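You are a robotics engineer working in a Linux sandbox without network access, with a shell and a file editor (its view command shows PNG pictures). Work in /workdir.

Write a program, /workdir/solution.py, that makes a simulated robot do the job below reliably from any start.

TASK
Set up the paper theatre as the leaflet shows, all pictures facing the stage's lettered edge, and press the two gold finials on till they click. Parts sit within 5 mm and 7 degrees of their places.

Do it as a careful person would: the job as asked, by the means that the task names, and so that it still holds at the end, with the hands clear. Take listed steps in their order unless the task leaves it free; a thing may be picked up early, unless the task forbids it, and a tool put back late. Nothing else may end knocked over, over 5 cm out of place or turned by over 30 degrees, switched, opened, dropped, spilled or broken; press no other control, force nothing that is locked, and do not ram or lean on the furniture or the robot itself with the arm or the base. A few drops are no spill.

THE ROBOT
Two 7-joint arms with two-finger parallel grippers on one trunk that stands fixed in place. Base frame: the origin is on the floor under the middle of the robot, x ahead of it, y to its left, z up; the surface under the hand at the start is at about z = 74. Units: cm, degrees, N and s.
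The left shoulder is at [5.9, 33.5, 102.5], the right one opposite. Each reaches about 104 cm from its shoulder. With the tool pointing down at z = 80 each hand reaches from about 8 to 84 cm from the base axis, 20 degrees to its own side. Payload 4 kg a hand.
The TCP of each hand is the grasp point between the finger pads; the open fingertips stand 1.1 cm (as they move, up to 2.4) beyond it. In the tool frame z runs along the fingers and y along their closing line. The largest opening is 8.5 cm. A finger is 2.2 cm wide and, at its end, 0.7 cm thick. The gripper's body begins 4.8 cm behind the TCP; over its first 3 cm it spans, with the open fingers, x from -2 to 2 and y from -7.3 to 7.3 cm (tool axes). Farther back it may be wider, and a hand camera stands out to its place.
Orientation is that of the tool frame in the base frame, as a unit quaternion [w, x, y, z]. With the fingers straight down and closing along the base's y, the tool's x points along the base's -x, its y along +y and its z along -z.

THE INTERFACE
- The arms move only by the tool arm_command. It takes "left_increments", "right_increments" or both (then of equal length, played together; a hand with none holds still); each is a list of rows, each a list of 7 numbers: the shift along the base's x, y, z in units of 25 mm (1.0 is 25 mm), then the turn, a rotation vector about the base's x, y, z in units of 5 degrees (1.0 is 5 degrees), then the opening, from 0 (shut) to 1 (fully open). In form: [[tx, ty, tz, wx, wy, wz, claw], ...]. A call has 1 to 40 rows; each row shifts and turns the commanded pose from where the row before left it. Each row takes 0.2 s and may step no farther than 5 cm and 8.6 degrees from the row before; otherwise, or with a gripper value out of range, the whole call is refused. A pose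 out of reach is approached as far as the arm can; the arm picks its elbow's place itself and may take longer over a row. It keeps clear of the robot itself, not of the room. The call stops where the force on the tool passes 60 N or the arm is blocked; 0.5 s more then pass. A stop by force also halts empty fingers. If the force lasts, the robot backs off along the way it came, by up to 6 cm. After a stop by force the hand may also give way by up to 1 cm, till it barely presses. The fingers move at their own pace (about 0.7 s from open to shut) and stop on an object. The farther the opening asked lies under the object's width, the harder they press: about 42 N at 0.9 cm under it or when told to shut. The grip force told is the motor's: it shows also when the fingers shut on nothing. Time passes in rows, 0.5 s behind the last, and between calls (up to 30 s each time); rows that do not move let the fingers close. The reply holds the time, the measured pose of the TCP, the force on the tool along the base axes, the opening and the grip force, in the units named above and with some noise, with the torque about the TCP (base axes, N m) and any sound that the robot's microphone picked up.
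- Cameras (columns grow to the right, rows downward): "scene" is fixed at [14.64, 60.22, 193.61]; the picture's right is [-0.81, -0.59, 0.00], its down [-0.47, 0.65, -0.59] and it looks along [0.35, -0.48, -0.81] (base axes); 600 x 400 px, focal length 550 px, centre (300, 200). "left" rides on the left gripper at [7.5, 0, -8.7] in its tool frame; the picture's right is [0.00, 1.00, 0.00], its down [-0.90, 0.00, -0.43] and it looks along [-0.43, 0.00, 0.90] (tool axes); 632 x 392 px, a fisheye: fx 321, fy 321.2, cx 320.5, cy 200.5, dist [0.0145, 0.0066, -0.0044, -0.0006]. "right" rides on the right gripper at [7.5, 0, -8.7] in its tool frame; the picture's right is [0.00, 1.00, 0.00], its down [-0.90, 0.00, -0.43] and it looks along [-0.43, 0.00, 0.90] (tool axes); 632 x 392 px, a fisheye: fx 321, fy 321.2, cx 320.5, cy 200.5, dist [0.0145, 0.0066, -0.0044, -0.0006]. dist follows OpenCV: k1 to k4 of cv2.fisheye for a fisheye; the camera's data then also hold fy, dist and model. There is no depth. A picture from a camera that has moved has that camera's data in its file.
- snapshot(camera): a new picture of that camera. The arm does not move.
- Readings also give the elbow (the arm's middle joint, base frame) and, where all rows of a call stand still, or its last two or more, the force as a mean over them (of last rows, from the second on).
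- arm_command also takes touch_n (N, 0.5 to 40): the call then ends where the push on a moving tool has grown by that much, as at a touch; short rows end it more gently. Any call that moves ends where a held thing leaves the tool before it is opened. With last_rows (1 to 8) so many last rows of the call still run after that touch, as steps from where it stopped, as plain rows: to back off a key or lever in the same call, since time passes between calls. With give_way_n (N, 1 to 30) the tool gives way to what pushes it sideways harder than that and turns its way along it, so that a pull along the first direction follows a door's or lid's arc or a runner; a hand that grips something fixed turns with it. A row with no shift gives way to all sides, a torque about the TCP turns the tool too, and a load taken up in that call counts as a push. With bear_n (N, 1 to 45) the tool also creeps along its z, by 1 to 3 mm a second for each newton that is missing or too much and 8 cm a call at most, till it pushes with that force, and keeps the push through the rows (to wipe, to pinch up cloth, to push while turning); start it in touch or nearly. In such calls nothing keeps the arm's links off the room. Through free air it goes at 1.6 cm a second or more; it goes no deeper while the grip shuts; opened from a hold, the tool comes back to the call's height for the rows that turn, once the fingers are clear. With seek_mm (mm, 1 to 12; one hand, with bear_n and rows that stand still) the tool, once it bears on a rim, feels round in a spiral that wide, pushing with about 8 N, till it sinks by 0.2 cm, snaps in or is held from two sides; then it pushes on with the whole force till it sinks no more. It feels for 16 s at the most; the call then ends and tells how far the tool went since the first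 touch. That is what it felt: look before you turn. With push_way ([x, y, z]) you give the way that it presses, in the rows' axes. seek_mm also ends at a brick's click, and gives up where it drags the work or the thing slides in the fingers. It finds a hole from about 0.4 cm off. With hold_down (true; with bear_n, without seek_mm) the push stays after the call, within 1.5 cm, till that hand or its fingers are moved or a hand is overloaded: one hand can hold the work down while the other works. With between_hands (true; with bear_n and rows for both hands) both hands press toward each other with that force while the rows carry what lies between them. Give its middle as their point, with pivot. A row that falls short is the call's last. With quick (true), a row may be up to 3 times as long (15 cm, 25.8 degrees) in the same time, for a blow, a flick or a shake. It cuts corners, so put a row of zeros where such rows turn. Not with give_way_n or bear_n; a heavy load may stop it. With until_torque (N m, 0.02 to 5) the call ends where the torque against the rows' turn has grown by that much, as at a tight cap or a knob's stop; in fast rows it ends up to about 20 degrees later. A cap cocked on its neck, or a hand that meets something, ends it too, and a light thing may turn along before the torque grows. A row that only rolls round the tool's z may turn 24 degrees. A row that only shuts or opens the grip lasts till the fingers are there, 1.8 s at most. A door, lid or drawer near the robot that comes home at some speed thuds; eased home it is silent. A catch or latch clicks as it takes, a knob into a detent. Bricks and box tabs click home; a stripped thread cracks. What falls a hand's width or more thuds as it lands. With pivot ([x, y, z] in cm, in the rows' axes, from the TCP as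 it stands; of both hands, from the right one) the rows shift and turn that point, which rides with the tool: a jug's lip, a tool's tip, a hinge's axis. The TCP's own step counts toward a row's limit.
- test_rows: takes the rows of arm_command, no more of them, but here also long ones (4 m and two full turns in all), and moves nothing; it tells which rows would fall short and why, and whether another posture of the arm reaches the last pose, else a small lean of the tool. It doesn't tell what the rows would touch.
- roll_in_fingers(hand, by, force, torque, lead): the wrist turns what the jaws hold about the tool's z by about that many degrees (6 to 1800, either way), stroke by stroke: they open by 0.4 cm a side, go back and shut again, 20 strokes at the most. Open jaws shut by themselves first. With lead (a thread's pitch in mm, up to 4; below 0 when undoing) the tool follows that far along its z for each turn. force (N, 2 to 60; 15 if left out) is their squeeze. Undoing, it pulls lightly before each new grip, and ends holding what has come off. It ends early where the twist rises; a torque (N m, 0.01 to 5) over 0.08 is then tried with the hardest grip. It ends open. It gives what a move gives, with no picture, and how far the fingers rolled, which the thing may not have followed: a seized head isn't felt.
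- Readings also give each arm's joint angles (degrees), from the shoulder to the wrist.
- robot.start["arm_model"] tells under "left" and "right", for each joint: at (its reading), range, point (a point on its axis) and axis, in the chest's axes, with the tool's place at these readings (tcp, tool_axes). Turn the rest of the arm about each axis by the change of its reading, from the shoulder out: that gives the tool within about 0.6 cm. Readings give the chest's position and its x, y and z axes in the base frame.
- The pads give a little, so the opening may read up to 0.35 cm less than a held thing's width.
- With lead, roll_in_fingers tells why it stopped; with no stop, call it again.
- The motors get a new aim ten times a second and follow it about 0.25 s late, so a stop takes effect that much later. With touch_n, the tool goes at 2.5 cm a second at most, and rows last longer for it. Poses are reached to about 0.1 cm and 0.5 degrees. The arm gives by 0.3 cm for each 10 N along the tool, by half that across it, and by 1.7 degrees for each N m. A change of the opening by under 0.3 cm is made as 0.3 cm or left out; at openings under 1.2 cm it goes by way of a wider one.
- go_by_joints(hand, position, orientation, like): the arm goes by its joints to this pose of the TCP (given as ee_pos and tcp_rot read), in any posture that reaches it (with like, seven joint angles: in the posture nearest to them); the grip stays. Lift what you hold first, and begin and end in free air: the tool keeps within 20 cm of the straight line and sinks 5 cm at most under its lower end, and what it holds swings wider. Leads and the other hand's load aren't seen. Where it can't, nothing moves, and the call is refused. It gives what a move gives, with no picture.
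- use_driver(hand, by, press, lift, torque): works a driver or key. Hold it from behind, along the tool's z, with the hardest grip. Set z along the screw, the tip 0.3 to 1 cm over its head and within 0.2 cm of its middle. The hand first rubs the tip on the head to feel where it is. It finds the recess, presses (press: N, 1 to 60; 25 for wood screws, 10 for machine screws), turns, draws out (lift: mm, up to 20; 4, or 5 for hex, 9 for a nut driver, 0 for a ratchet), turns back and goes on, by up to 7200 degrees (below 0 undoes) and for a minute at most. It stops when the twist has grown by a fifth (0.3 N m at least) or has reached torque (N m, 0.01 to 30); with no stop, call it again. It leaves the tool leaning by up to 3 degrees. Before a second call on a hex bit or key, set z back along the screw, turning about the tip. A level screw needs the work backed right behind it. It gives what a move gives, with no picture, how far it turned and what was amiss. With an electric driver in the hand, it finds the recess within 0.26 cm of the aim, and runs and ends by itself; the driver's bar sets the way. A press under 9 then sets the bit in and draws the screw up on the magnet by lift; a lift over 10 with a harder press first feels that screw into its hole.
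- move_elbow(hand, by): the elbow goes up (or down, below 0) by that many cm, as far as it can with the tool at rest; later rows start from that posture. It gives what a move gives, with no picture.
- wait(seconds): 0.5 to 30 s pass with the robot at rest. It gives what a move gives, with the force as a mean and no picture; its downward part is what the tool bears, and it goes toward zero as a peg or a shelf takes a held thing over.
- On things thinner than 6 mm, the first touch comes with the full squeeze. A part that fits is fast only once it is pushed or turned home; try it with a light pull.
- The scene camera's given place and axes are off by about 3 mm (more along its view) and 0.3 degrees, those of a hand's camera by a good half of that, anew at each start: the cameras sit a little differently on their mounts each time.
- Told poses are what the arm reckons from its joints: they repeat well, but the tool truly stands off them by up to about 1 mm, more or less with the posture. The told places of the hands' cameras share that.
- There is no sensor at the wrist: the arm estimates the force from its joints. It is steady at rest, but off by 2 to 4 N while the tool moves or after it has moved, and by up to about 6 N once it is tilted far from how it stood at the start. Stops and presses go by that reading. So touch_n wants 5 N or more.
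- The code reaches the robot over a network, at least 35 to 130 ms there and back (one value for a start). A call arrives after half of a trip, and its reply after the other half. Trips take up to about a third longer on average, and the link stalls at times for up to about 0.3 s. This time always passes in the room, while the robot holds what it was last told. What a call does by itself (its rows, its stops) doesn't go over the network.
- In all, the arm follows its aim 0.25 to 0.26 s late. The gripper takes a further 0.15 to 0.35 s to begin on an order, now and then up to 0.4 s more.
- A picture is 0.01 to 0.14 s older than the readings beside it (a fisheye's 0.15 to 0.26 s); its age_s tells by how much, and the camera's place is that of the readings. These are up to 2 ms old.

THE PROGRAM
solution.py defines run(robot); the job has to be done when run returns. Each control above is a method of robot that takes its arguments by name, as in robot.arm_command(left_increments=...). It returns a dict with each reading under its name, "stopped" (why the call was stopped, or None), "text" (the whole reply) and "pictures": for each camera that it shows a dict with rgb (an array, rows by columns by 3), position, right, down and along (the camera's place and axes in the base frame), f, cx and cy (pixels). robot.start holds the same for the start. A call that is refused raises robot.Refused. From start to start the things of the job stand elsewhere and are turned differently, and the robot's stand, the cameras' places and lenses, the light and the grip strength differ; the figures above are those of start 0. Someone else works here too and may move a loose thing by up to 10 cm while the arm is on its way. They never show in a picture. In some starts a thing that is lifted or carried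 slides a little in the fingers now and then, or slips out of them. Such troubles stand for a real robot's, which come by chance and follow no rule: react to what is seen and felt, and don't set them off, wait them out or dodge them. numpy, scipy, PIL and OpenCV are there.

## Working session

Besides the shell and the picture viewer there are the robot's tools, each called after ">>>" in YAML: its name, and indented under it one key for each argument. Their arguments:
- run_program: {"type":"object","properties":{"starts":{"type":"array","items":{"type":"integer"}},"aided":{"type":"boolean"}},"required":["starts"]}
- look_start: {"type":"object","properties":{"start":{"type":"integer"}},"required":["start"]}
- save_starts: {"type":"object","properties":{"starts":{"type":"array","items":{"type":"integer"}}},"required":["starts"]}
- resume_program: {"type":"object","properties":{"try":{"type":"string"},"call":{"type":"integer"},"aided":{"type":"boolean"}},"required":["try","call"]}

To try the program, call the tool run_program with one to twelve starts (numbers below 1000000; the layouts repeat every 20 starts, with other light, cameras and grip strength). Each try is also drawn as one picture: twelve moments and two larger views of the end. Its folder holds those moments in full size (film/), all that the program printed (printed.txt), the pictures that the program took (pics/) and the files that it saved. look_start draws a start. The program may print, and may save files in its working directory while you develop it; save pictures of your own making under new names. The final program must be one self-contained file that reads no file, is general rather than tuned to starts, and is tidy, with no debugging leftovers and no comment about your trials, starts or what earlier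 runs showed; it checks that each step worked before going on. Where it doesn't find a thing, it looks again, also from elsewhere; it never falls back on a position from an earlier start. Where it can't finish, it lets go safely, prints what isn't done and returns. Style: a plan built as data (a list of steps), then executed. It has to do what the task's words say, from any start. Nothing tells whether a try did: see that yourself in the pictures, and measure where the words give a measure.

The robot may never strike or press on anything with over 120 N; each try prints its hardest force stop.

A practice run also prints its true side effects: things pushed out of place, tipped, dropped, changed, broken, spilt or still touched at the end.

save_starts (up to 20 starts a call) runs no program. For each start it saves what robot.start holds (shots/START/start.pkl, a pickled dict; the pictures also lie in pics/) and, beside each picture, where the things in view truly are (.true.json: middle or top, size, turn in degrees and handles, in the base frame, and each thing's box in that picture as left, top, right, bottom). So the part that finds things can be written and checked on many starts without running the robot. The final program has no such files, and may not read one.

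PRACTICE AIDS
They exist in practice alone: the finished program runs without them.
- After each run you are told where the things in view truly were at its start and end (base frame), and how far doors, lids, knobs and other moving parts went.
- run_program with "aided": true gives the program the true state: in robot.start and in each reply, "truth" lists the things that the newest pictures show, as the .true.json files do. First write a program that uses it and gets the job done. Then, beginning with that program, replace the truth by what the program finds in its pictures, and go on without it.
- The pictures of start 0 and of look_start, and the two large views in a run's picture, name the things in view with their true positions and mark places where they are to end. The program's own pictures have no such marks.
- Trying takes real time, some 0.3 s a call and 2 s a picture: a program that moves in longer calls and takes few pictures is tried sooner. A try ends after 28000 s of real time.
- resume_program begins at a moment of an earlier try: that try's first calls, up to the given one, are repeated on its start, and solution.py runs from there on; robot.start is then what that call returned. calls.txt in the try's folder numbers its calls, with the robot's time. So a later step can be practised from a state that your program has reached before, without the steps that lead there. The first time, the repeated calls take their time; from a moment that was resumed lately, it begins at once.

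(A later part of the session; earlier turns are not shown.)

```bash
cd /workdir && cat src/d_parts.py
```

```text
# ---------------------------------------------------------------- the kit

TABLE_Z = 74.0
TAB = 1.2                       # how deep a tab or a post's foot sits in a board
STAGE_SIZE, BOARD_SIZE = (29.0, 20.5, 3.0), (26.0, 30.0, 1.6)
POST_RADIUS, PEG_RADIUS, POST_SHOULDER, POST_HEIGHT, POST_DEPTH = 0.7, 0.4, 16.8, 19.0, 2.2
POST_X, POST_Y = 12.5, -7.85    # the post holes in the stage, along its lettered edge
BAR = (13.8, 1.0, 1.0)          # half length, half width and thickness of the arch's bar
BAND = (15.57, 16.0)            # the gold band round a post
TIP_RADIUS, CHAMFER = 0.225, 0.25
BALL_RADIUS, BALL_HEIGHT = 1.09, 1.5
COLLAR_RADIUS, NECK_RADIUS, COLLAR_HEIGHT, SOCKET_RADIUS = 0.85, 0.75, 0.7, 0.42

CREAM, WHITE, GRASS, LEAF = (205, 195, 170), (200, 198, 188), (95, 135, 55), (65, 120, 60)
RED, BROWN, YELLOW, PINK = (175, 58, 46), (115, 75, 45), (205, 170, 35), (200, 85, 140)
PURPLE, FIR, SKY, SAND = (100, 50, 125), (45, 100, 80), (110, 145, 170), (205, 178, 125)
BRIGHTER, DARKER = (1, 0, 0), (-1, 0, 0)
FROM_RED, TO_RED, FROM_GOLD = (0.3, -1, -0.35), (-0.3, 1, -0.3), (0, -0.35, -1)


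def oval(x, z, across, up, angle=0.0, arc=360):
    steps = np.radians(np.linspace(0, arc, 33))[:32 if arc == 360 else 33]
    flat = np.stack([across * np.cos(steps), up * np.sin(steps)], 1)
    return flat @ turn(2, angle)[:2, :2].T + (x, z)


def dome(x, z, across, up):
    return oval(x, z, across, up, arc=180)


def panel(x0, x1, z0, z1):
    return np.array([(x0, z0), (x1, z0), (x1, z1), (x0, z1)], float)


def gable(half, z0, z1):
    return np.array([(-half, z0), (half, z0), (0, z1)], float)


def petals(colour, z, count, radius, length, width):
    angles = 90 + np.arange(count) * 360 / count
    return [(colour, oval(radius * np.cos(np.radians(a)), z + radius * np.sin(np.radians(a)), length, width, a))
            for a in angles]


TUFT = [(GRASS, dome(0, 1.3, 2.2, 0.9))]
STALK = TUFT + [(LEAF, panel(-0.27, 0.27, 2.2, 5.0))] + [(LEAF, oval(1.12 * s, 3.2, 1.27, 0.5, 33 * s)) for s in (-1, 1)]

# What each cut-out shows, back to front, and the point (x, z) of it that fingers take.
PICTURES = {
    "backdrop": [(SKY, np.concatenate([[(-10.85, 1.3), (10.85, 1.3)], dome(0, 13.1, 10.85, 3.1)])),
                 ((110, 140, 65), dome(-4.3, 1.3, 6.3, 4.0)), (GRASS, dome(4.8, 1.3, 5.8, 3.0)),
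                 (YELLOW, oval(0, 13.1, 1.5, 1.5)), (WHITE, oval(-6.2, 13.35, 2.4, 0.8)),
                 (WHITE, oval(-6.6, 13.95, 1.2, 0.8)), (WHITE, oval(6.0, 13.5, 2.4, 0.8)),
                 (WHITE, oval(5.6, 14.1, 1.2, 0.8))],
    "apple tree": TUFT + [(BROWN, panel(-0.6, 0.6, 2.2, 6.0)), ((95, 150, 70), oval(0, 8.95, 2.9, 3.45))]
                  + [(RED, oval(x, z, 0.42, 0.42)) for x, z in ((0, 8.7), (-1.4, 7.9), (1, 7.1), (1.6, 9.5), (-0.8, 10.5))],
    "cottage": [((190, 115, 50), panel(-2.6, 2.6, 1.3, 6.6)), ((130, 65, 45), gable(2.95, 6.55, 9.95)),
                ((55, 90, 125), panel(-0.65, 0.65, 1.3, 3.95)), ((200, 190, 130), panel(-1.9, -0.7, 4.55, 6.0)),
                ((200, 190, 130), panel(0.7, 1.9, 4.55, 6.0)), ((200, 190, 130), oval(0, 7.8, 0.5, 0.5))],
    "fir tree": TUFT + [(BROWN, panel(-0.52, 0.52, 2.15, 2.8)), (FIR, gable(2.85, 2.75, 7.6)),
                        (FIR, gable(2.35, 5.35, 10.1)), (FIR, gable(1.7, 7.95, 12.5))],
    "pink flower": STALK + petals(PINK, 6.35, 5, 1.35, 1.08, 0.85) + [(YELLOW, oval(0, 6.35, 0.55, 0.55))],
    "tulip": STALK + [(PURPLE, oval(0.72 * s, 6.4, 1.1, 1.85, -10 * s)) for s in (-1, 1)]
             + [(PURPLE, oval(0, 6.55, 1.0, 2.0))],
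    "sunflower": STALK + petals(YELLOW, 6.35, 10, 1.5, 0.93, 0.52) + [(BROWN, oval(0, 6.35, 0.92, 0.92))],
    "snail": [(SAND, dome(0, 1.3, 2.7, 1.0)), ((150, 100, 55), oval(-0.4, 3.45, 1.8, 1.85)),
              (SAND, oval(2.1, 2.7, 0.62, 1.25, -12))],
    "toadstool": [(GRASS, dome(0, 1.3, 2.15, 0.62)), (CREAM, panel(-0.72, 0.72, 1.9, 2.9)), (RED, dome(0, 2.88, 2.62, 2.5))]
                 + [(WHITE, oval(x, z, 0.3, 0.3)) for x, z in ((-1.4, 3.7), (1.4, 3.7), (0, 4.5), (-0.1, 3.4))],
    "arch": [(RED, dome(0, 1.25, 9.9, 3.35)), ((215, 195, 145), oval(0, 2.8, 4.4, 1.05))],
}
HANDLES = {"backdrop": (0, 13.6), "apple tree": (0, 9.6), "cottage": (0, 7.0), "fir tree": (0, 9.3),
           "pink flower": (0, 6.4), "tulip": (0, 6.5), "sunflower": (0, 6.4), "snail": (-0.3, 3.4),
           "toadstool": (0, 3.3), "arch": (0, 2.7)}

# Where the kit's two boards carry their parts: (x, y, z, yaw) on each board's top.
BOARDS = {
    "scenery board": {"backdrop": (0, 11, -TAB), "cottage": (6.5, 3, -TAB), "fir tree": (-4.5, 3, -TAB),
                      "sunflower": (-3, -4, -TAB), "tulip": (7.5, -4, -TAB), "toadstool": (4, -11, -TAB)},
    "arch board": {"apple tree": (-8.5, 9, -TAB), "pink flower": (-8.5, 0.5, -TAB), "snail": (-8.5, -8, -TAB),
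                   "first post": (0.5, 3.5, -TAB), "second post": (0.5, 10.5, -TAB), "arch": (8.3, 0, 1.2, -90)},
}
RAILS = Boxes.spanning((5.8, 10.8, -8.5, -7.5, 0, 1.2), (5.8, 10.8, 7.5, 8.5, 0, 1.2))

# The stage's slots, (x, y) on its top with the lettered edge toward -y, as the leaflet fills them.
SLOTS = {"backdrop": (0, 8.15), "apple tree": (-7.2, 4.35), "cottage": (0, 4.35), "fir tree": (7.2, 4.35),
         "pink flower": (-6.8, -0.05), "tulip": (0, -0.05), "sunflower": (6.8, -0.05),
         "snail": (-4.2, -4.65), "toadstool": (4.2, -4.65)}
POSTS, FINIALS = ("first post", "second post"), ("first finial", "second finial")
PLACES = {name: shift(x, y, -TAB) for name, (x, y) in SLOTS.items()}
PLACES["arch"] = shift(0, POST_Y, POST_SHOULDER - POST_DEPTH)
for post, finial, side in zip(POSTS, FINIALS, (1, -1)):
    PLACES[post] = shift(side * POST_X, POST_Y, -POST_DEPTH)
    PLACES[finial] = raised(PLACES[post], POST_SHOULDER + BAR[2] + BALL_HEIGHT)


def tab_half(name):
    return 8.0 if name == "backdrop" else 1.5


def slab_edges(size, to_table, eye):
    """The rim of a slab's top: against its own darker side where that shows, else against the table."""
    sides = []
    for outward in np.array([(1, 0, 0), (0, 1, 0), (-1, 0, 0), (0, -1, 0)], float):
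        middle, along = outward * size / 2, np.cross(UP, outward) * size / 2
        shown = (eye - middle) @ outward / norm(eye - middle) * size[2] > 0.12
        sides.append(Edges.line(middle - along, middle + along, outward,
                                DARKER if shown else to_table, 1.0 if shown else 0.4, spacing=0.7))
    return Edges.joined(sides)


def slot_edges(x, y, half):
    return Edges.joined([Edges.line((x - half + 0.2, y + 0.19 * s, -0.08), (x + half - 0.2, y + 0.19 * s, -0.08),
                                    (0, s, 0), BRIGHTER, spacing=0.7 if half > 2 else 0.35) for s in (-1, 1)]
                        + [Edges.of([(x + half * s, y, -0.08)] * 2, (0, 1, 0), (s, 0, 0), BRIGHTER) for s in (-1, 1)])


STAGE_HOLLOWS = Edges.joined([slot_edges(x, y, tab_half(name) + 0.05) for name, (x, y) in SLOTS.items()]
                             + [Edges.ring((s * POST_X, POST_Y, -0.08), 0.75, BRIGHTER) for s in (-1, 1)])
WOOD_TO_TABLE, GREY_TO_TABLE = (-0.3, -0.45, -0.5), (-0.2, -0.25, 0.0)


def cylinder_edges(radius, z0, z1, eye, step, trust=1.0, spacing=0.3, taper=0.0):
    """The two sides of an upright cylinder, thinner by taper at its top, as the eye sees them."""
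    toward = unit(eye * (1, 1, 0))
    back = np.clip((radius - taper * (eye[2] - z0) / (z1 - z0)) / max(norm(eye[:2]), 1e-3), -0.9, 0.9)
    sides = [back * toward + s * np.sqrt(1 - back ** 2) * np.cross(UP, toward) for s in (-1, 1)]
    return Edges.joined([Edges.line(radius * side + z0 * UP, (radius - taper) * side + z1 * UP, side, step, trust, spacing)
                         for side in sides])


def arc_edges(z, radius, toward, outward, step, trust=1.0):
    """The part of a ring round the z axis that lies toward a point."""
    ring = Edges.ring(z * UP, radius, step, trust, 24)
    return ring._replace(outward=0 * ring.outward + outward).only(ring.outward @ unit(toward * (1, 1, 0)) > 0.45)


def ball_edges(middle, radius, eye, step, trust=1.0, count=28):
    """The outline of a ball as the eye sees it."""
    toward = unit(eye - middle)
    back = radius / norm(eye - middle)
    first = unit(np.cross(toward, (0.6, 0.8, 0.01)))
    angle = np.arange(count)[:, None] * 2 * np.pi / count
    around = np.cos(angle) * first + np.sin(angle) * np.cross(toward, first)
    outward = back * toward + np.sqrt(1 - back ** 2) * around
    return Edges.of(middle + radius * outward, np.cross(toward, around), around, step, trust)


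class Thing:
    """Something on the table: its look (edges), its bulk (boxes, points) and where it was last seen (pose)."""

    def __init__(self, name, boxes, points):
        self.name, self.boxes, self.points = name, boxes, points
        self.base, self.local = None, None

    @property
    def pose(self):
        if self.base is None:
            return self.local
        return None if self.base.pose is None else self.base.pose @ self.local

    def put(self, pose, base=None):
        """Notes where it is; with a base it rides along when that is seen to have moved."""
        self.base, self.local = base, pose if base is None else inverse(base.pose) @ pose


class Leaflet(Thing):
    """An A3 sheet that leans back; its frame lies in the middle of its foot."""

    def __init__(self):
        lean = turn(0, -32)
        super().__init__("leaflet", Boxes.spanning((-21.5, 21.5, -0.5, 12, 0, 30.5)).moved(lean), np.zeros((0, 3)))
        corners = np.array([(-21, 0, 0), (21, 0, 0), (21, 0, 29.7), (-21, 0, 29.7)])
        self.rim = Edges.joined([Edges.line(start, end, np.cross((0, 1, 0), end - start), DARKER, spacing=1.0)
                                 for start, end in zip(corners, np.roll(corners, -1, 0))]).moved(lean)

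    def edges(self, eye):
        return self.rim


class Slab(Thing):
    """The stage or a board; its frame lies in the middle of its top."""

    def __init__(self, name, size, to_table, hollows=None, extras=Boxes()):
        x, y, z = size
        boxes = Boxes.spanning((-x / 2, x / 2, -y / 2, y / 2, -z, 0)) + extras
        super().__init__(name, boxes, boxes.outline(1.5))
        self.size, self.to_table, self.hollows = np.array(size), to_table, hollows
        self.top, self.focus = TABLE_Z + z, np.zeros(3)

    def edges(self, eye):
        rim = slab_edges(self.size, self.to_table, eye)
        return rim if self.hollows is None else Edges.joined([rim, self.hollows])


def grip_at(x, z, beyond, flip, tilt, thickness):
    """The tool's pose in a part's frame with the fingertips so far beyond the point (x, z)."""
    return tool_pose((x, 0, z, flip, tilt, 0)) @ shift(z=beyond - fingertip(thickness))


class Part(Thing):
    """A thing to be set in the stage.

    It offers grips (tool poses in its frame, with their merit) and variants (turns of it that change nothing
    or next to nothing, with their cost). Its leeway is how far it may stand off its place; depth is how far
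    it goes into that place, and slack how much of that may be missing when it is let go.
    """

    slack, pecks = 0.25, ((0.2, 0), (-0.2, 0), (0, 0.2), (0, -0.2))

    def waiting(self, put):
        """Where the tool waits, to look, before it goes to this pose."""
        return raised(put, self.depth + 1)

    def in_fingers(self, view, pose):
        """Its pose, corrected by as much as the camera of the hand that holds it can see."""
        return pose


class CutOut(Part):
    """A flat picture with a tab; its frame lies in the middle of the tab's lower edge."""

    thickness, depth, leeway, scale = 0.3, TAB, (0.2, 0.1, 0.03, 2.0, 0.3, 0.3), 50

    def __init__(self, name, extras=Boxes()):
        self.layers, (x, z) = PICTURES[name], HANDLES[name]
        if name in SLOTS:
            self.layers = [(CREAM, panel(-tab_half(name) + 0.1, tab_half(name) - 0.1, 0.1, 1.3))] + self.layers
        self.paint = np.full((18 * self.scale, 24 * self.scale), -1, np.int32)
        for index, (_, shape) in enumerate(self.layers):
            cv2.fillPoly(self.paint, [self._cells(shape)], index)
        filled = cv2.dilate((self.paint >= 0).astype(np.uint8), np.ones((9, 9), np.uint8))
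        rim = np.concatenate(cv2.findContours(filled, cv2.RETR_EXTERNAL, cv2.CHAIN_APPROX_NONE)[0])[::20, 0]
        inner = np.argwhere(filled[::self.scale, ::self.scale])[:, ::-1] * self.scale
        flat = np.concatenate([rim, inner]) / self.scale - (12, 1)
        low, high = flat.min(0), flat.max(0)
        super().__init__(name, Boxes.spanning((low[0], high[0], -0.15, 0.15, low[1], high[1])) + extras,
                         np.concatenate([np.insert(flat, 1, 0, 1), extras.outline(0.7)]))
        self.face = Edges.joined([self._layer_edges(index) for index in range(len(self.layers))])
        self.focus = np.array([0, 0, 0.6 * high[1]])
        self.variants = [(shift(z=TAB) @ turn(0, np.clip(lean, -2, 2)) @ shift(z=z - TAB)
                          @ turn(0, lean - np.clip(lean, -2, 2)) @ shift(z=-z), abs(lean))
                         for lean in (0, -2, 2, -3.5, 3.5, -5, 5, -7, 7)]
        grips = [(grip_at(x, z, beyond, flip, tilt, self.thickness), tilt)
                 for beyond, flip, tilt in product((1.7, 1.1, 0.5, -0.1, -0.7), (0, 180), range(-40, 41, 10))]
        self.grips = [(grip, min(self._covered(grip), 6) / 2 - abs(tilt) / 25) for grip, tilt in grips
                      if self._covered(grip) > 2.3 and self._clears(grip, extras)]

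    def _cells(self, flat):
        return np.round((np.asarray(flat) + (12, 1)) * self.scale).astype(np.int32)

    def layer_at(self, flat):
        cells = np.clip(self._cells(flat), 0, np.array(self.paint.shape[::-1]) - 1)
        return self.paint[cells[..., 1], cells[..., 0]]

    def _covered(self, grip):
        """How many square cm of the picture a pad covers."""
        x, z = np.meshgrid(np.arange(-1, 1.1, 0.2), fingertip(self.thickness) - np.arange(0.1, 3.7, 0.2))
        return 0.04 * (self.layer_at(apply(grip, np.stack([x, 0 * x, z], -1))[..., ::2]) >= 0).sum()

    def _clears(self, grip, extras):
        gripper = Gripper.at(self.thickness)
        return min(gripper.body.distance(apply(inverse(grip), self.points)),
                   extras.distance(apply(grip, gripper.points))) > 0.35

    def _layer_edges(self, index):
        """The edges of one coloured shape where it lies on top and stands out against what is beside it."""
        shape = self.layers[index][1]
        closed = np.concatenate([shape, shape[:1]])
        run = np.concatenate([[0], np.cumsum(norm(np.diff(closed, axis=0)))])
        spots = np.arange(0.13, run[-1], 0.6 if run[-1] > 20 else 0.28)
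        flat = np.stack([np.interp(spots, run, closed[:, i]) for i in (0, 1)], 1)
        along = unit(np.diff(closed, axis=0))[np.searchsorted(run, spots) - 1]
        outward = along[:, ::-1] * (1, -1)
        colours = tones([colour for colour, _ in self.layers] + [CREAM])
        step = colours[self.layer_at(flat + 0.1 * outward)] - colours[index]
        keep = (self.layer_at(flat - 0.06 * outward) == index) & (norm(step) > 0.35)
        return Edges.of(np.insert(flat, 1, -0.15, 1), np.insert(along, 1, 0, 1), np.insert(outward, 1, 0, 1),
                        step, 0.8).only(keep)

    def edges(self, eye):
        """The picture's edges, if the eye is far enough in front of it."""
        return self.face.only(unit(eye - self.face.points)[:, 1] < -0.22)


class Arch(CutOut):
    """A bar with two holes under a flat crest; its frame lies in the middle of the bar's underside."""

    depth, leeway, pecks = POST_HEIGHT - POST_SHOULDER, (0.6, 0.6, 0.03, 1.0, 0.1, 2.0), ()

    def __init__(self):
        x, y, z = BAR
        super().__init__("arch", Boxes.spanning((-x, x, -y, y, 0, z)))
        self.focus, self.variants = np.array([0, 0, z]), [(np.eye(4), 0)]

    def edges(self, eye):
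        """The crest's picture, the holes and the bar's outline."""
        x, y, z = BAR
        sets = [super().edges(eye)]
        if unit(eye)[2] > 0.3:
            sets += [Edges.ring((s * POST_X, 0, z), 0.46, (1, 0.3, 0), count=12) for s in (-1, 1)]
        for outward in np.array([(1, 0, 0), (0, 1, 0), (-1, 0, 0), (0, -1, 0)], float):
            middle, along = outward * BAR, np.cross(UP, outward) * BAR
            near = (eye - middle) @ outward > 0
            level = 0 if near == (eye[2] > z / 2) else z
            side = Edges.line(middle - along + level * UP, middle + along + level * UP, outward + (2 * level - z) * UP,
                              FROM_RED, 0.4, 0.6 if outward[1] else 0.25)
            behind_crest = outward[1] and not near
            sets.append(side.only(np.abs(side.points[:, 0]) > (11 if behind_crest else -1)))
        return Edges.joined(sets)


class Post(Part):
    """A red rod with a thin peg on top; its frame lies in the middle of its foot."""

    thickness, depth, leeway, slack = 2 * POST_RADIUS, POST_DEPTH, (0.1, 0.1, 0.03, 2.0, 2.0, 0), 0.6
    variants = [(turn(2, spin), 0) for spin in range(0, 360, 20)]

    def __init__(self, name):
        rings = [Edges.ring(z * UP, POST_RADIUS if z < POST_SHOULDER else PEG_RADIUS, BRIGHTER, count=6).points
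                 for z in np.linspace(0, POST_HEIGHT, 22)]
        super().__init__(name, Boxes.spanning((-0.7, 0.7, -0.7, 0.7, 0, POST_SHOULDER),
                                              (-0.4, 0.4, -0.4, 0.4, POST_SHOULDER, POST_HEIGHT)), np.concatenate(rings))
        self.focus = np.array([0, 0, 12.0])
        self.grips = [(grip_at(0, POST_SHOULDER - 1.9, 1.8, 0, tilt, self.thickness), 3 - abs(tilt) / 25)
                      for tilt in (0, -15, 15, 30)]

    @staticmethod
    def band(eye):
        return Edges.joined([arc_edges(z, POST_RADIUS, eye, s * UP, TO_RED, 0.5) for z, s in zip(BAND, (-1, 1))])

    def edges(self, eye):
        return Edges.joined([cylinder_edges(POST_RADIUS, 0.3, BAND[0] - 0.2, eye, FROM_RED, 0.5, 0.4), self.band(eye)])

    def in_fingers(self, view, pose):
        slides = [pose @ shift(z=z) for z in np.arange(-3, 2, 0.04)]
        scores = match_poses(self.band, slides, [view])
        return slides[scores.argmax()] if scores.max() > 0.5 else pose


class Finial(Part):
    """A gold ball on a collar; its frame lies in the ball's middle, with the socket toward -z."""

    thickness, depth, slack, focus = 2 * BALL_RADIUS, POST_HEIGHT - POST_SHOULDER - BAR[2], 0.65, np.zeros(3)
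    leeway, pecks = (0.4, 0.4, 0.03, 0, 0, 0), ((0.28, 0), (-0.28, 0), (0, 0.25), (0, -0.25), (0.55, 0), (-0.55, 0))
    variants = [(turn(2, spin), 0) for spin in range(0, 360, 15)]

    def __init__(self, name):
        self.grips = [(grip_at(0, 0, 0.75, 0, tilt, self.thickness), 3 - abs(tilt + 20) / 20) for tilt in range(-40, 1, 10)]
        rings = [Edges.ring(z * UP, np.sqrt(BALL_RADIUS ** 2 - z ** 2), BRIGHTER, count=10).points
                 for z in (-0.55, 0, 0.55, 0.9, 1.09)]
        rings.append(Edges.ring(-BALL_HEIGHT * UP, COLLAR_RADIUS, BRIGHTER, count=10).points)
        super().__init__(name, Boxes.spanning((-0.8, 0.8, -0.8, 0.8, -BALL_HEIGHT, 0.8)), np.concatenate(rings))

    def waiting(self, put):
        """So far behind the peg that the ball doesn't hide it."""
        ahead = put[:3, :3] @ (0.81, 0, 0.59)
        return shift(*-(2.6 + 3.1 * ahead[2]) / max(norm(ahead[:2]) ** 2, 0.25) * ahead[:2]) @ super().waiting(put)

    def in_fingers(self, view, pose):
        """The ball is seen to slide across the line of sight only."""
        x, y, z = apply(inverse(pose), view.eye)
        sight = turn(2, np.degrees(np.arctan2(y, x))) @ turn(1, np.degrees(np.arctan2(np.hypot(x, y), z)))
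        fit = fit_pose(self.ball, pose @ sight, [view], self.leeway)
        return fit.pose @ inverse(sight) if fit.share > 0.4 else pose

    def peg(self, eye):
        """The outline of its peg against the arch's bar, as seen from above."""
        tip = self.depth - BALL_HEIGHT
        steep = eye[2] - tip > norm(eye[:2]) * CHAMFER / (PEG_RADIUS - TIP_RADIUS)
        near = Edges.ring(-BALL_HEIGHT * UP, PEG_RADIUS, TO_RED, 0.2, 24)
        far = Edges.ring((tip - CHAMFER * steep) * UP, PEG_RADIUS if steep else TIP_RADIUS, TO_RED, 0.2, 24)
        edges = Edges.joined([near.only(near.outward @ eye > 0), far.only(far.outward @ eye <= 0),
                              cylinder_edges(PEG_RADIUS, -BALL_HEIGHT, tip - CHAMFER, eye, TO_RED, 0.2, 0.15)])
        rays = edges.points - eye
        behind = eye + rays * (-BALL_HEIGHT - eye[2]) / rays[:, 2:]
        return edges._replace(step=edges.step * (np.abs(behind[:, :2]) < (1.2, 0.9)).all(1, keepdims=True))

    @staticmethod
    def ball(eye):
        return ball_edges(np.zeros(3), BALL_RADIUS, eye, FROM_GOLD, 0.0)

    @staticmethod
    def _behind_collar(eye, points):
        rays = unit(points - eye)
        rise = np.where(np.abs(rays[:, 2:]) < 1e-6, 1e-6, rays[:, 2:])
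        levels = np.linspace(-BALL_HEIGHT - 0.03, COLLAR_HEIGHT - BALL_HEIGHT, 8)
        return np.any([norm((eye + rays * (z - eye[2]) / rise)[:, :2]) < COLLAR_RADIUS for z in levels], 0)

    def edges(self, eye):
        """The outline of ball and collar against what lies behind them, and the socket's mouth."""
        ball = self.ball(eye)
        ball = ball.only(~self._behind_collar(eye, ball.points) & (ball.points[:, 2] > -0.7))
        mouth = -BALL_HEIGHT * UP
        rim = Edges.ring(mouth, COLLAR_RADIUS, FROM_GOLD, 0.0, 28)
        rim = rim.only((((eye - rim.points) * rim.outward).sum(1) > 0) != (eye[2] < mouth[2]))
        collar = Edges.joined([rim._replace(outward=rim.outward - UP),
                               cylinder_edges(COLLAR_RADIUS, mouth[2], mouth[2] + COLLAR_HEIGHT, eye, FROM_GOLD, 0.0, 0.12,
                                              COLLAR_RADIUS - NECK_RADIUS)])
        collar = collar.only(norm(np.cross(unit(collar.points - eye), eye)) > BALL_RADIUS + 0.06)
        socket = Edges.ring(mouth + 0.06 * UP, SOCKET_RADIUS, BRIGHTER, count=12)
        return Edges.joined([ball, collar, socket.only(np.full(12, unit(eye - mouth)[2] < -0.5))])
```

```bash
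cd /workdir && cat src/f_looking.py
```

```text
# ---------------------------------------------------------------- looking

# From where a thing is best seen: the direction from it to the eye, and how far off.
Sight = namedtuple("Sight", "bearing elevation distance")
WORK_AREA = (36, 92, -56, 60)
SURVEYS = ({"left": (52, 17, 104, 0, 5, 0), "right": (52, -19, 104, 0, 5, 0)},
           {"left": (46, 36, 106, -15, 10, 0), "right": (48, -6, 106, 0, 10, 0)},
           {"left": (48, 6, 106, 0, 10, 0), "right": (46, -36, 106, 15, 10, 0)})


def front_of(pose):
    """The bearing toward which a part's picture faces."""
    return yaw_of(pose) - 90


def toward_arm(arm, pose):
    """The bearing from a pose to the arm's shoulder."""
    x, y, _ = arm.chain.shoulder - pose[:3, 3]
    return np.degrees(np.arctan2(y, x))


def outlooks(rig, arm, thing, pose, sight, near):
    """Tool poses from which the hand's camera would see a thing well: the best, and likest to near, first."""
    screens = rig.scene.screens(thing) + rig.other(arm).bulk(thing)
    own, near, target = Gripper.at(arm.opening).boxes, aim_of(near), apply(pose, thing.focus)

    @cache
    def seen_from(swerve, rise, farther):
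        way = turn(2, sight.bearing + swerve) @ turn(1, -min(sight.elevation + rise, 88))
        eye = target + (sight.distance + farther) * way[:3, 0]
        points = apply(pose, thing.edges(apply(inverse(pose), eye)).points)
        some = points[::len(points) // 40 + 1]
        return eye, some[~screens.hide(eye, some)], len(points) / max(len(some), 1), len(points)

    def cost(option):
        swerve, rise, farther, spin, tilt = option
        return abs(swerve) / 300 + abs(rise) / 200 + farther / 80 + abs(spin) / 600 + abs(tilt - 0.5 * near[4]) / 500

    waiting, whole = [], max(seen_from(0, 0, 0)[3], 1)
    options = product((0, -20, 20, -40, 40), (0, 12, -12, 24), (0, 5, 11),
                      (0, -30, 30, -60, 60, -90, 90, -135, 135, 180), (0, 20, -20, 40, -40))
    for index, option in enumerate(sorted(options, key=cost)):
        while waiting and waiting[0][0] <= cost(option):
            yield heappop(waiting)[2]
        eye, points, weight, _ = seen_from(*option[:3])
        tool = tool_pose((0, 0, 0, near[3] + option[3], option[4], 0))
        tool[:3, 3] = eye - (tool @ arm.camera)[:3, 3]
        if len(points) and arm.chain.spare(tool) > 1.5 and arm.chain.ease(tool) > 8:
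            camera = Camera(arm.lens, tool @ arm.camera, own.moved(tool))
            share = min(1.0, weight * (camera.sees(points) & camera.frames(camera.project(points), 25)).sum() / whole)
            if share > 0.3:
                heappush(waiting, (cost(option) + 0.7 * (1 - share), index, tool))
    while waiting:
        yield heappop(waiting)[2]


def look_at(rig, arm, thing, sight, near=None, pose=None):
    """Takes the hand to where it sees the thing, and gives its view."""
    obstacles = rig.obstacles(arm)
    tools = outlooks(rig, arm, thing, thing.pose if pose is None else pose, sight, arm.tool if near is None else near)
    clear = (tool for tool in tools if all(obstacles.clearance(tool, opening) > 1.0 for opening in (arm.opening, 2.0)))
    for tool in islice(clear, 25):
        route = rig.route(arm, tool)
        if route is not None:
            rig.follow(arm, route[0])
            return rig.snapshot(arm)
    raise Unseen(f"the {arm.hand} hand can't get a view of the {thing.name}")


def views_of(rig, arm, thing, swerves, elevation, distance):
    """Views of a thing from those of these sides that the hand can get to, counted from the arm's own side."""
    for swerve in swerves:
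        with suppress(Unseen):
            yield look_at(rig, arm, thing, Sight(toward_arm(arm, thing.pose) + swerve, elevation, distance))


def dressed(scene, slab):
    """The edges of a slab together with those of the parts on it, as a function of the eye."""
    riders = scene.riders(slab)

    def edges(eye):
        sets = []
        for thing, local in [(slab, np.eye(4))] + [(part, part.local) for part in riders]:
            own = thing.edges(apply(inverse(local), eye)).moved(local)
            others = sum((part.boxes.moved(part.local) for part in riders if part is not thing),
                         Boxes() if thing is slab else slab.boxes.moved(shift(z=-0.2)))
            sets.append(own.only(~others.hide(eye, own.points)))
        return Edges.joined(sets)

    return edges


def around(pose, shifts, turns):
    return np.array([pose @ placed(x, y, 0, yaw) for yaw, x, y in product(turns, shifts, shifts)])


def find_slabs(scene, views):
    """Searches the whole table for the stage and the boards, which it tells apart by what stands on them."""
    found = {}
    for kind in ([scene.stage], scene.boards):
        rim, rated = partial(slab_edges, kind[0].size, kind[0].to_table), []
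        for pose in sweep_level(views, rim(50 * UP), kind[0].top, WORK_AREA, range(0, 180, 3)):
            near = around(pose, np.arange(-2.4, 2.5, 0.4), range(-4, 5, 2))
            fit = fit_pose(rim, near[match_poses(rim, near, views, 0.4).argmax()], views, (1, 1, 0, 0, 0, 3), (0.6, 0.3))
            for slab, flip in product(kind if fit.count > 25 else (), (0, 180)):
                whole = fit_pose(dressed(scene, slab), fit.pose @ turn(2, flip), views, (0.5, 0.5, 0, 0, 0, 1), (0.3, 0.15))
                stayed = slab.pose is not None and gap(whole.pose, slab.pose)[0] < 15 and gap(whole.pose, slab.pose)[1] < 60
                if whole.share > 0.25:
                    rated.append((whole.share * whole.count * (3 if stayed else 1), slab, whole.pose))
        for _, slab, pose in sorted(rated, key=lambda entry: -entry[0]):
            if slab not in found and all(gap(pose, other)[0] > 20 for other in found.values()):
                found[slab] = pose
    return found


def find_room(scene, views):
    """Finds the leaflet, and the right wall by the end of the green table top."""
    poses = [placed(x, y, TABLE_Z, yaw) for x, y, yaw
             in product(np.arange(75, 97, 1.5), np.arange(-21, 22, 1.5), range(-105, -74, 3))]
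    scores = match_poses(scene.leaflet.edges, poses, views, 1.0, most=60)
    fit = fit_pose(scene.leaflet.edges, poses[scores.argmax()], views, (2, 2, 0, 0, 0, 4), (1.2, 0.6, 0.3))
    if scores.max() > 0.35 and fit.share > 0.3:
        scene.leaflet.put(fit.pose)
    end = Edges.line((40, 0, 0), (95, 0, 0), (0, -1, 0), (0, 1, 0.3), 0.0, spacing=1.0)
    poses = [shift(0, y, TABLE_Z) for y in np.arange(-74, -50, 0.5)]
    scores = match_poses(lambda eye: end, poses, views, 1.2, scene.screens())
    if scores.max() > 0.4:
        scene.wall = poses[scores.argmax()][1, 3] + 0.5


def gold_balls(scene, view, screens):
    """The gold balls that one view shows lying about: (how sure, middle)."""
    _, reddish, yellowish = np.moveaxis(view.tones, -1, 0)
    gold = np.clip((yellowish - 0.9) / 0.5, 0, 1) * np.clip((0.95 - np.abs(reddish - 0.6)) / 0.3, 0, 1)
    gold = cv2.GaussianBlur(gold.astype(np.float32), (0, 0), 1.5)
    spots = np.stack(np.meshgrid(np.arange(25, 105, 0.4), np.arange(-68, 68, 0.4), 0), -1).reshape(-1, 3)
    spots[:, 2] = scene.ground(spots) + BALL_RADIUS
    spots = spots[sample(gold, view.project(spots))[:, 0] > 0.3]
    spots = spots[view.sees(spots + 0.5 * UP) & ~screens.hide(view.eye, spots + 0.5 * UP, 0.4)]
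    if not len(spots):
        return []
    toward = unit(view.eye - spots)
    first, angle = unit(np.cross(toward, (0.6, 0.8, 0.01)))[:, None], np.arange(12)[:, None] * np.pi / 6
    ring = np.cos(angle) * first + np.sin(angle) * np.cross(toward[:, None], first)
    inside, outside = (sample(gold, view.project(spots[:, None] + radius * ring))[..., 0].mean(1) for radius in (0.75, 1.7))
    scores, balls = inside - outside, []
    while scores.max() > 0.3:
        best = scores.argmax()
        fit = fit_pose(Finial.ball, shift(*spots[best]), [view], (0.5, 0.5, 0.3, 0, 0, 0), (0.5, 0.25), screens)
        if fit.share > 0.4 and fit.count > 9:
            balls.append((scores[best] * fit.count, fit.pose[:3, 3]))
        scores[norm(np.cross(spots - spots[best], toward[best])) < 2.0] = 0
    return balls


def spot_finials(rig, views):
    """Notes where the loose finials lie; one that isn't in sight stays where it was last seen."""
    scene, held = rig.scene, [arm.load for arm in rig.arms.values()]
    loose = [part for part in map(scene.parts.get, FINIALS) if part.base is not scene.stage and part not in held]
    screens = scene.screens(*loose) + (Boxes() if scene.leaflet.pose is None else bulk_of([scene.leaflet]))
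    seen = sorted((ball for view in views for ball in gold_balls(scene, view, screens)), key=lambda ball: -ball[0])
    hidden = [part.pose[:3, 3] for part in loose if part.pose is not None
              and not any(view.sees(part.pose[None, :3, 3] + 0.5 * UP, screens)[0] for view in views)]
    balls = []
    for ball in [middle for _, middle in seen] + hidden:
        if len(balls) < len(loose) and all(norm(ball - other) > 2.1 for other in balls):
            balls.append(ball)
    for part in loose:
        if part.pose is not None:
            balls.sort(key=lambda ball: norm(ball - part.pose[:3, 3]))
        part.put(shift(*balls.pop(0)) if balls else None)


def hover(rig, arm, aim):
    """Takes the open hand to an aim high over the table, or near it."""
    side = 1 if arm.hand == "left" else -1
    rig.go(arm, *(tool_pose(np.add(aim, (0, 0, rise, side * spin, 0, 0))) for spin, rise in product((0, 25, -40), (0, 6))))
    rig.set_opening(arm, 8.5)


def survey(rig):
    """Looks over the table from above, from further places as long as something is missing."""
    views, arms = [], [arm for arm in rig.arms.values() if arm.load is None]
    for arm in rig.arms.values():
        if arm not in arms:
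            rig.rest(arm)
    for aims in SURVEYS:
        for arm in sorted(arms, key=lambda arm: -abs(aims[arm.hand][1])):
            hover(rig, arm, aims[arm.hand])
        views += [rig.snapshot(arm) for arm in arms]
        found = find_slabs(rig.scene, views)
        if len(found) == len(rig.scene.slabs):
            for slab, pose in found.items():
                slab.put(pose)
            find_room(rig.scene, views + [rig.view(rig.robot.snapshot(camera="scene")["pictures"]["scene"])])
            return spot_finials(rig, views)
    raise Trouble("the stage and the two boards aren't all to be seen")


def calibrate(rig, hand):
    """Learns how the hand's camera sits on its mount, by seeing the stage from four sides."""
    arm, stage, side = rig.arms[hand], rig.scene.stage, 1 if hand == "left" else -1
    rig.rest(rig.other(arm))
    rig.set_opening(arm, 8.5)
    views = []
    for quarter, (x, y) in enumerate(((-8, 7), (0, -2), (-5, 7), (0, -2))):
        aims = [(*stage.pose[:3, 3] + (x, side * y, height), side * 90 * quarter, 0, 0) for height in (13, 18, 24)]
        rig.go(arm, *(arm.chain.drawn_in(tool_pose(aim), 2.0) for aim in aims))
        views.append(rig.snapshot(arm))
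    edges = dressed(rig.scene, stage)
    fits = [fit_pose(edges, stage.pose @ turn(2, flip), views, (1, 1, 0, 0, 0, 3), (0.6, 0.3)) for flip in (0, 180)]
    mount, fit = fit_mount(edges, max(fits, key=lambda fit: fit.count).pose, views, arm.mount)
    if fit.share < 0.45:
        raise Trouble("the stage isn't where it was seen")
    arm.mount = mount
    stage.put(fit.pose)


def track(rig, slab, view, *held):
    """Takes the slab's pose anew from a close view."""
    screens = rig.scene.screens(slab, *rig.scene.riders(slab)) + sum(held, Boxes())
    fit = fit_pose(dressed(rig.scene, slab), slab.pose, [view], (0.5, 0.5, 0, 0, 0, 1), (0.5, 0.25, 0.1), screens)
    if fit.share < 0.3 or fit.count < 20:
        raise Trouble(f"the {slab.name} isn't where it was seen")
    slab.put(fit.pose)


def check_unmoved(rig, part, view):
    """Makes sure that a part, or the board that carries it, is still where it was seen."""
    scene, board = rig.scene, part.base
    thing, edges = (part, part.edges) if board is None else (board, dressed(scene, board))
    fit = fit_pose(edges, thing.pose, [view], (0.5, 0.5, 0, 0, 0, 0), screens=scene.screens(thing, *scene.riders(thing)))
    if fit.expected > 12 and (fit.share < 0.25 or gap(fit.pose, thing.pose)[0] > 0.4):
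        raise Trouble(f"the {thing.name} has moved")


def measure(rig, part, views, guess, leeway):
    """The part's pose near a guess, or None if it isn't seen there."""
    fit = fit_pose(part.edges, guess, views, leeway, screens=rig.scene.screens(part))
    return fit.pose if fit.share > 0.35 and fit.count > 10 else None


def measure_finial(rig, part, views, middle):
    """The pose of a finial whose ball is near this point, whichever way it is turned; None if there is none."""
    screens = rig.scene.screens(part)
    ball = fit_pose(part.ball, shift(*middle), views, (0.4, 0.4, 0.4, 0, 0, 0), (0.6, 0.3), screens).pose
    floor = shift(*ball[:2, 3], rig.scene.ground(ball[None, :3, 3])[0])
    lying = abs(ball[2, 3] - floor[2, 3] - BALL_RADIUS) < 0.6
    if lying:
        ball = fit_pose(part.ball, raised(floor, BALL_RADIUS), views, (0.4, 0.4, 0.03, 0, 0, 0), (0.6, 0.3), screens).pose
    turns = [turn(2, 137.5 * index) @ turn(1, np.degrees(np.arccos(0.4 - (index + 0.5) / 65))) for index in range(90)]
    scores = np.array([match_poses(part.edges, [ball @ way], views, 0.1, screens)[0] for way in turns])
    fits = [fit_pose(part.edges, ball @ turns[index], views, (0.06, 0.06, 0.06, 10, 10, 0), (0.3, 0.15, 0.1), screens)
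            for index in np.argsort(-scores)[:4]]
    best = max(fits, key=lambda fit: fit.share * fit.count)
    standing = fit_pose(part.edges, raised(floor, BALL_HEIGHT), views, part.leeway, (0.3, 0.15, 0.1), screens)
    best = standing if standing.share > best.share and standing.count > 15 else best
    return best.pose if best.share > 0.5 and best.count > 15 else None


def measure_peg(part, view, place):
    """A finial's place, by its peg."""
    near = around(place, np.arange(-0.9, 0.91, 0.1), (0,))
    fit = fit_pose(part.peg, near[match_poses(part.peg, near, [view], 0.1).argmax()], [view], part.leeway, (0.2, 0.1))
    if fit.share < 0.5:
        raise Trouble(f"the peg for the {part.name} isn't to be seen")
    return fit.pose
```

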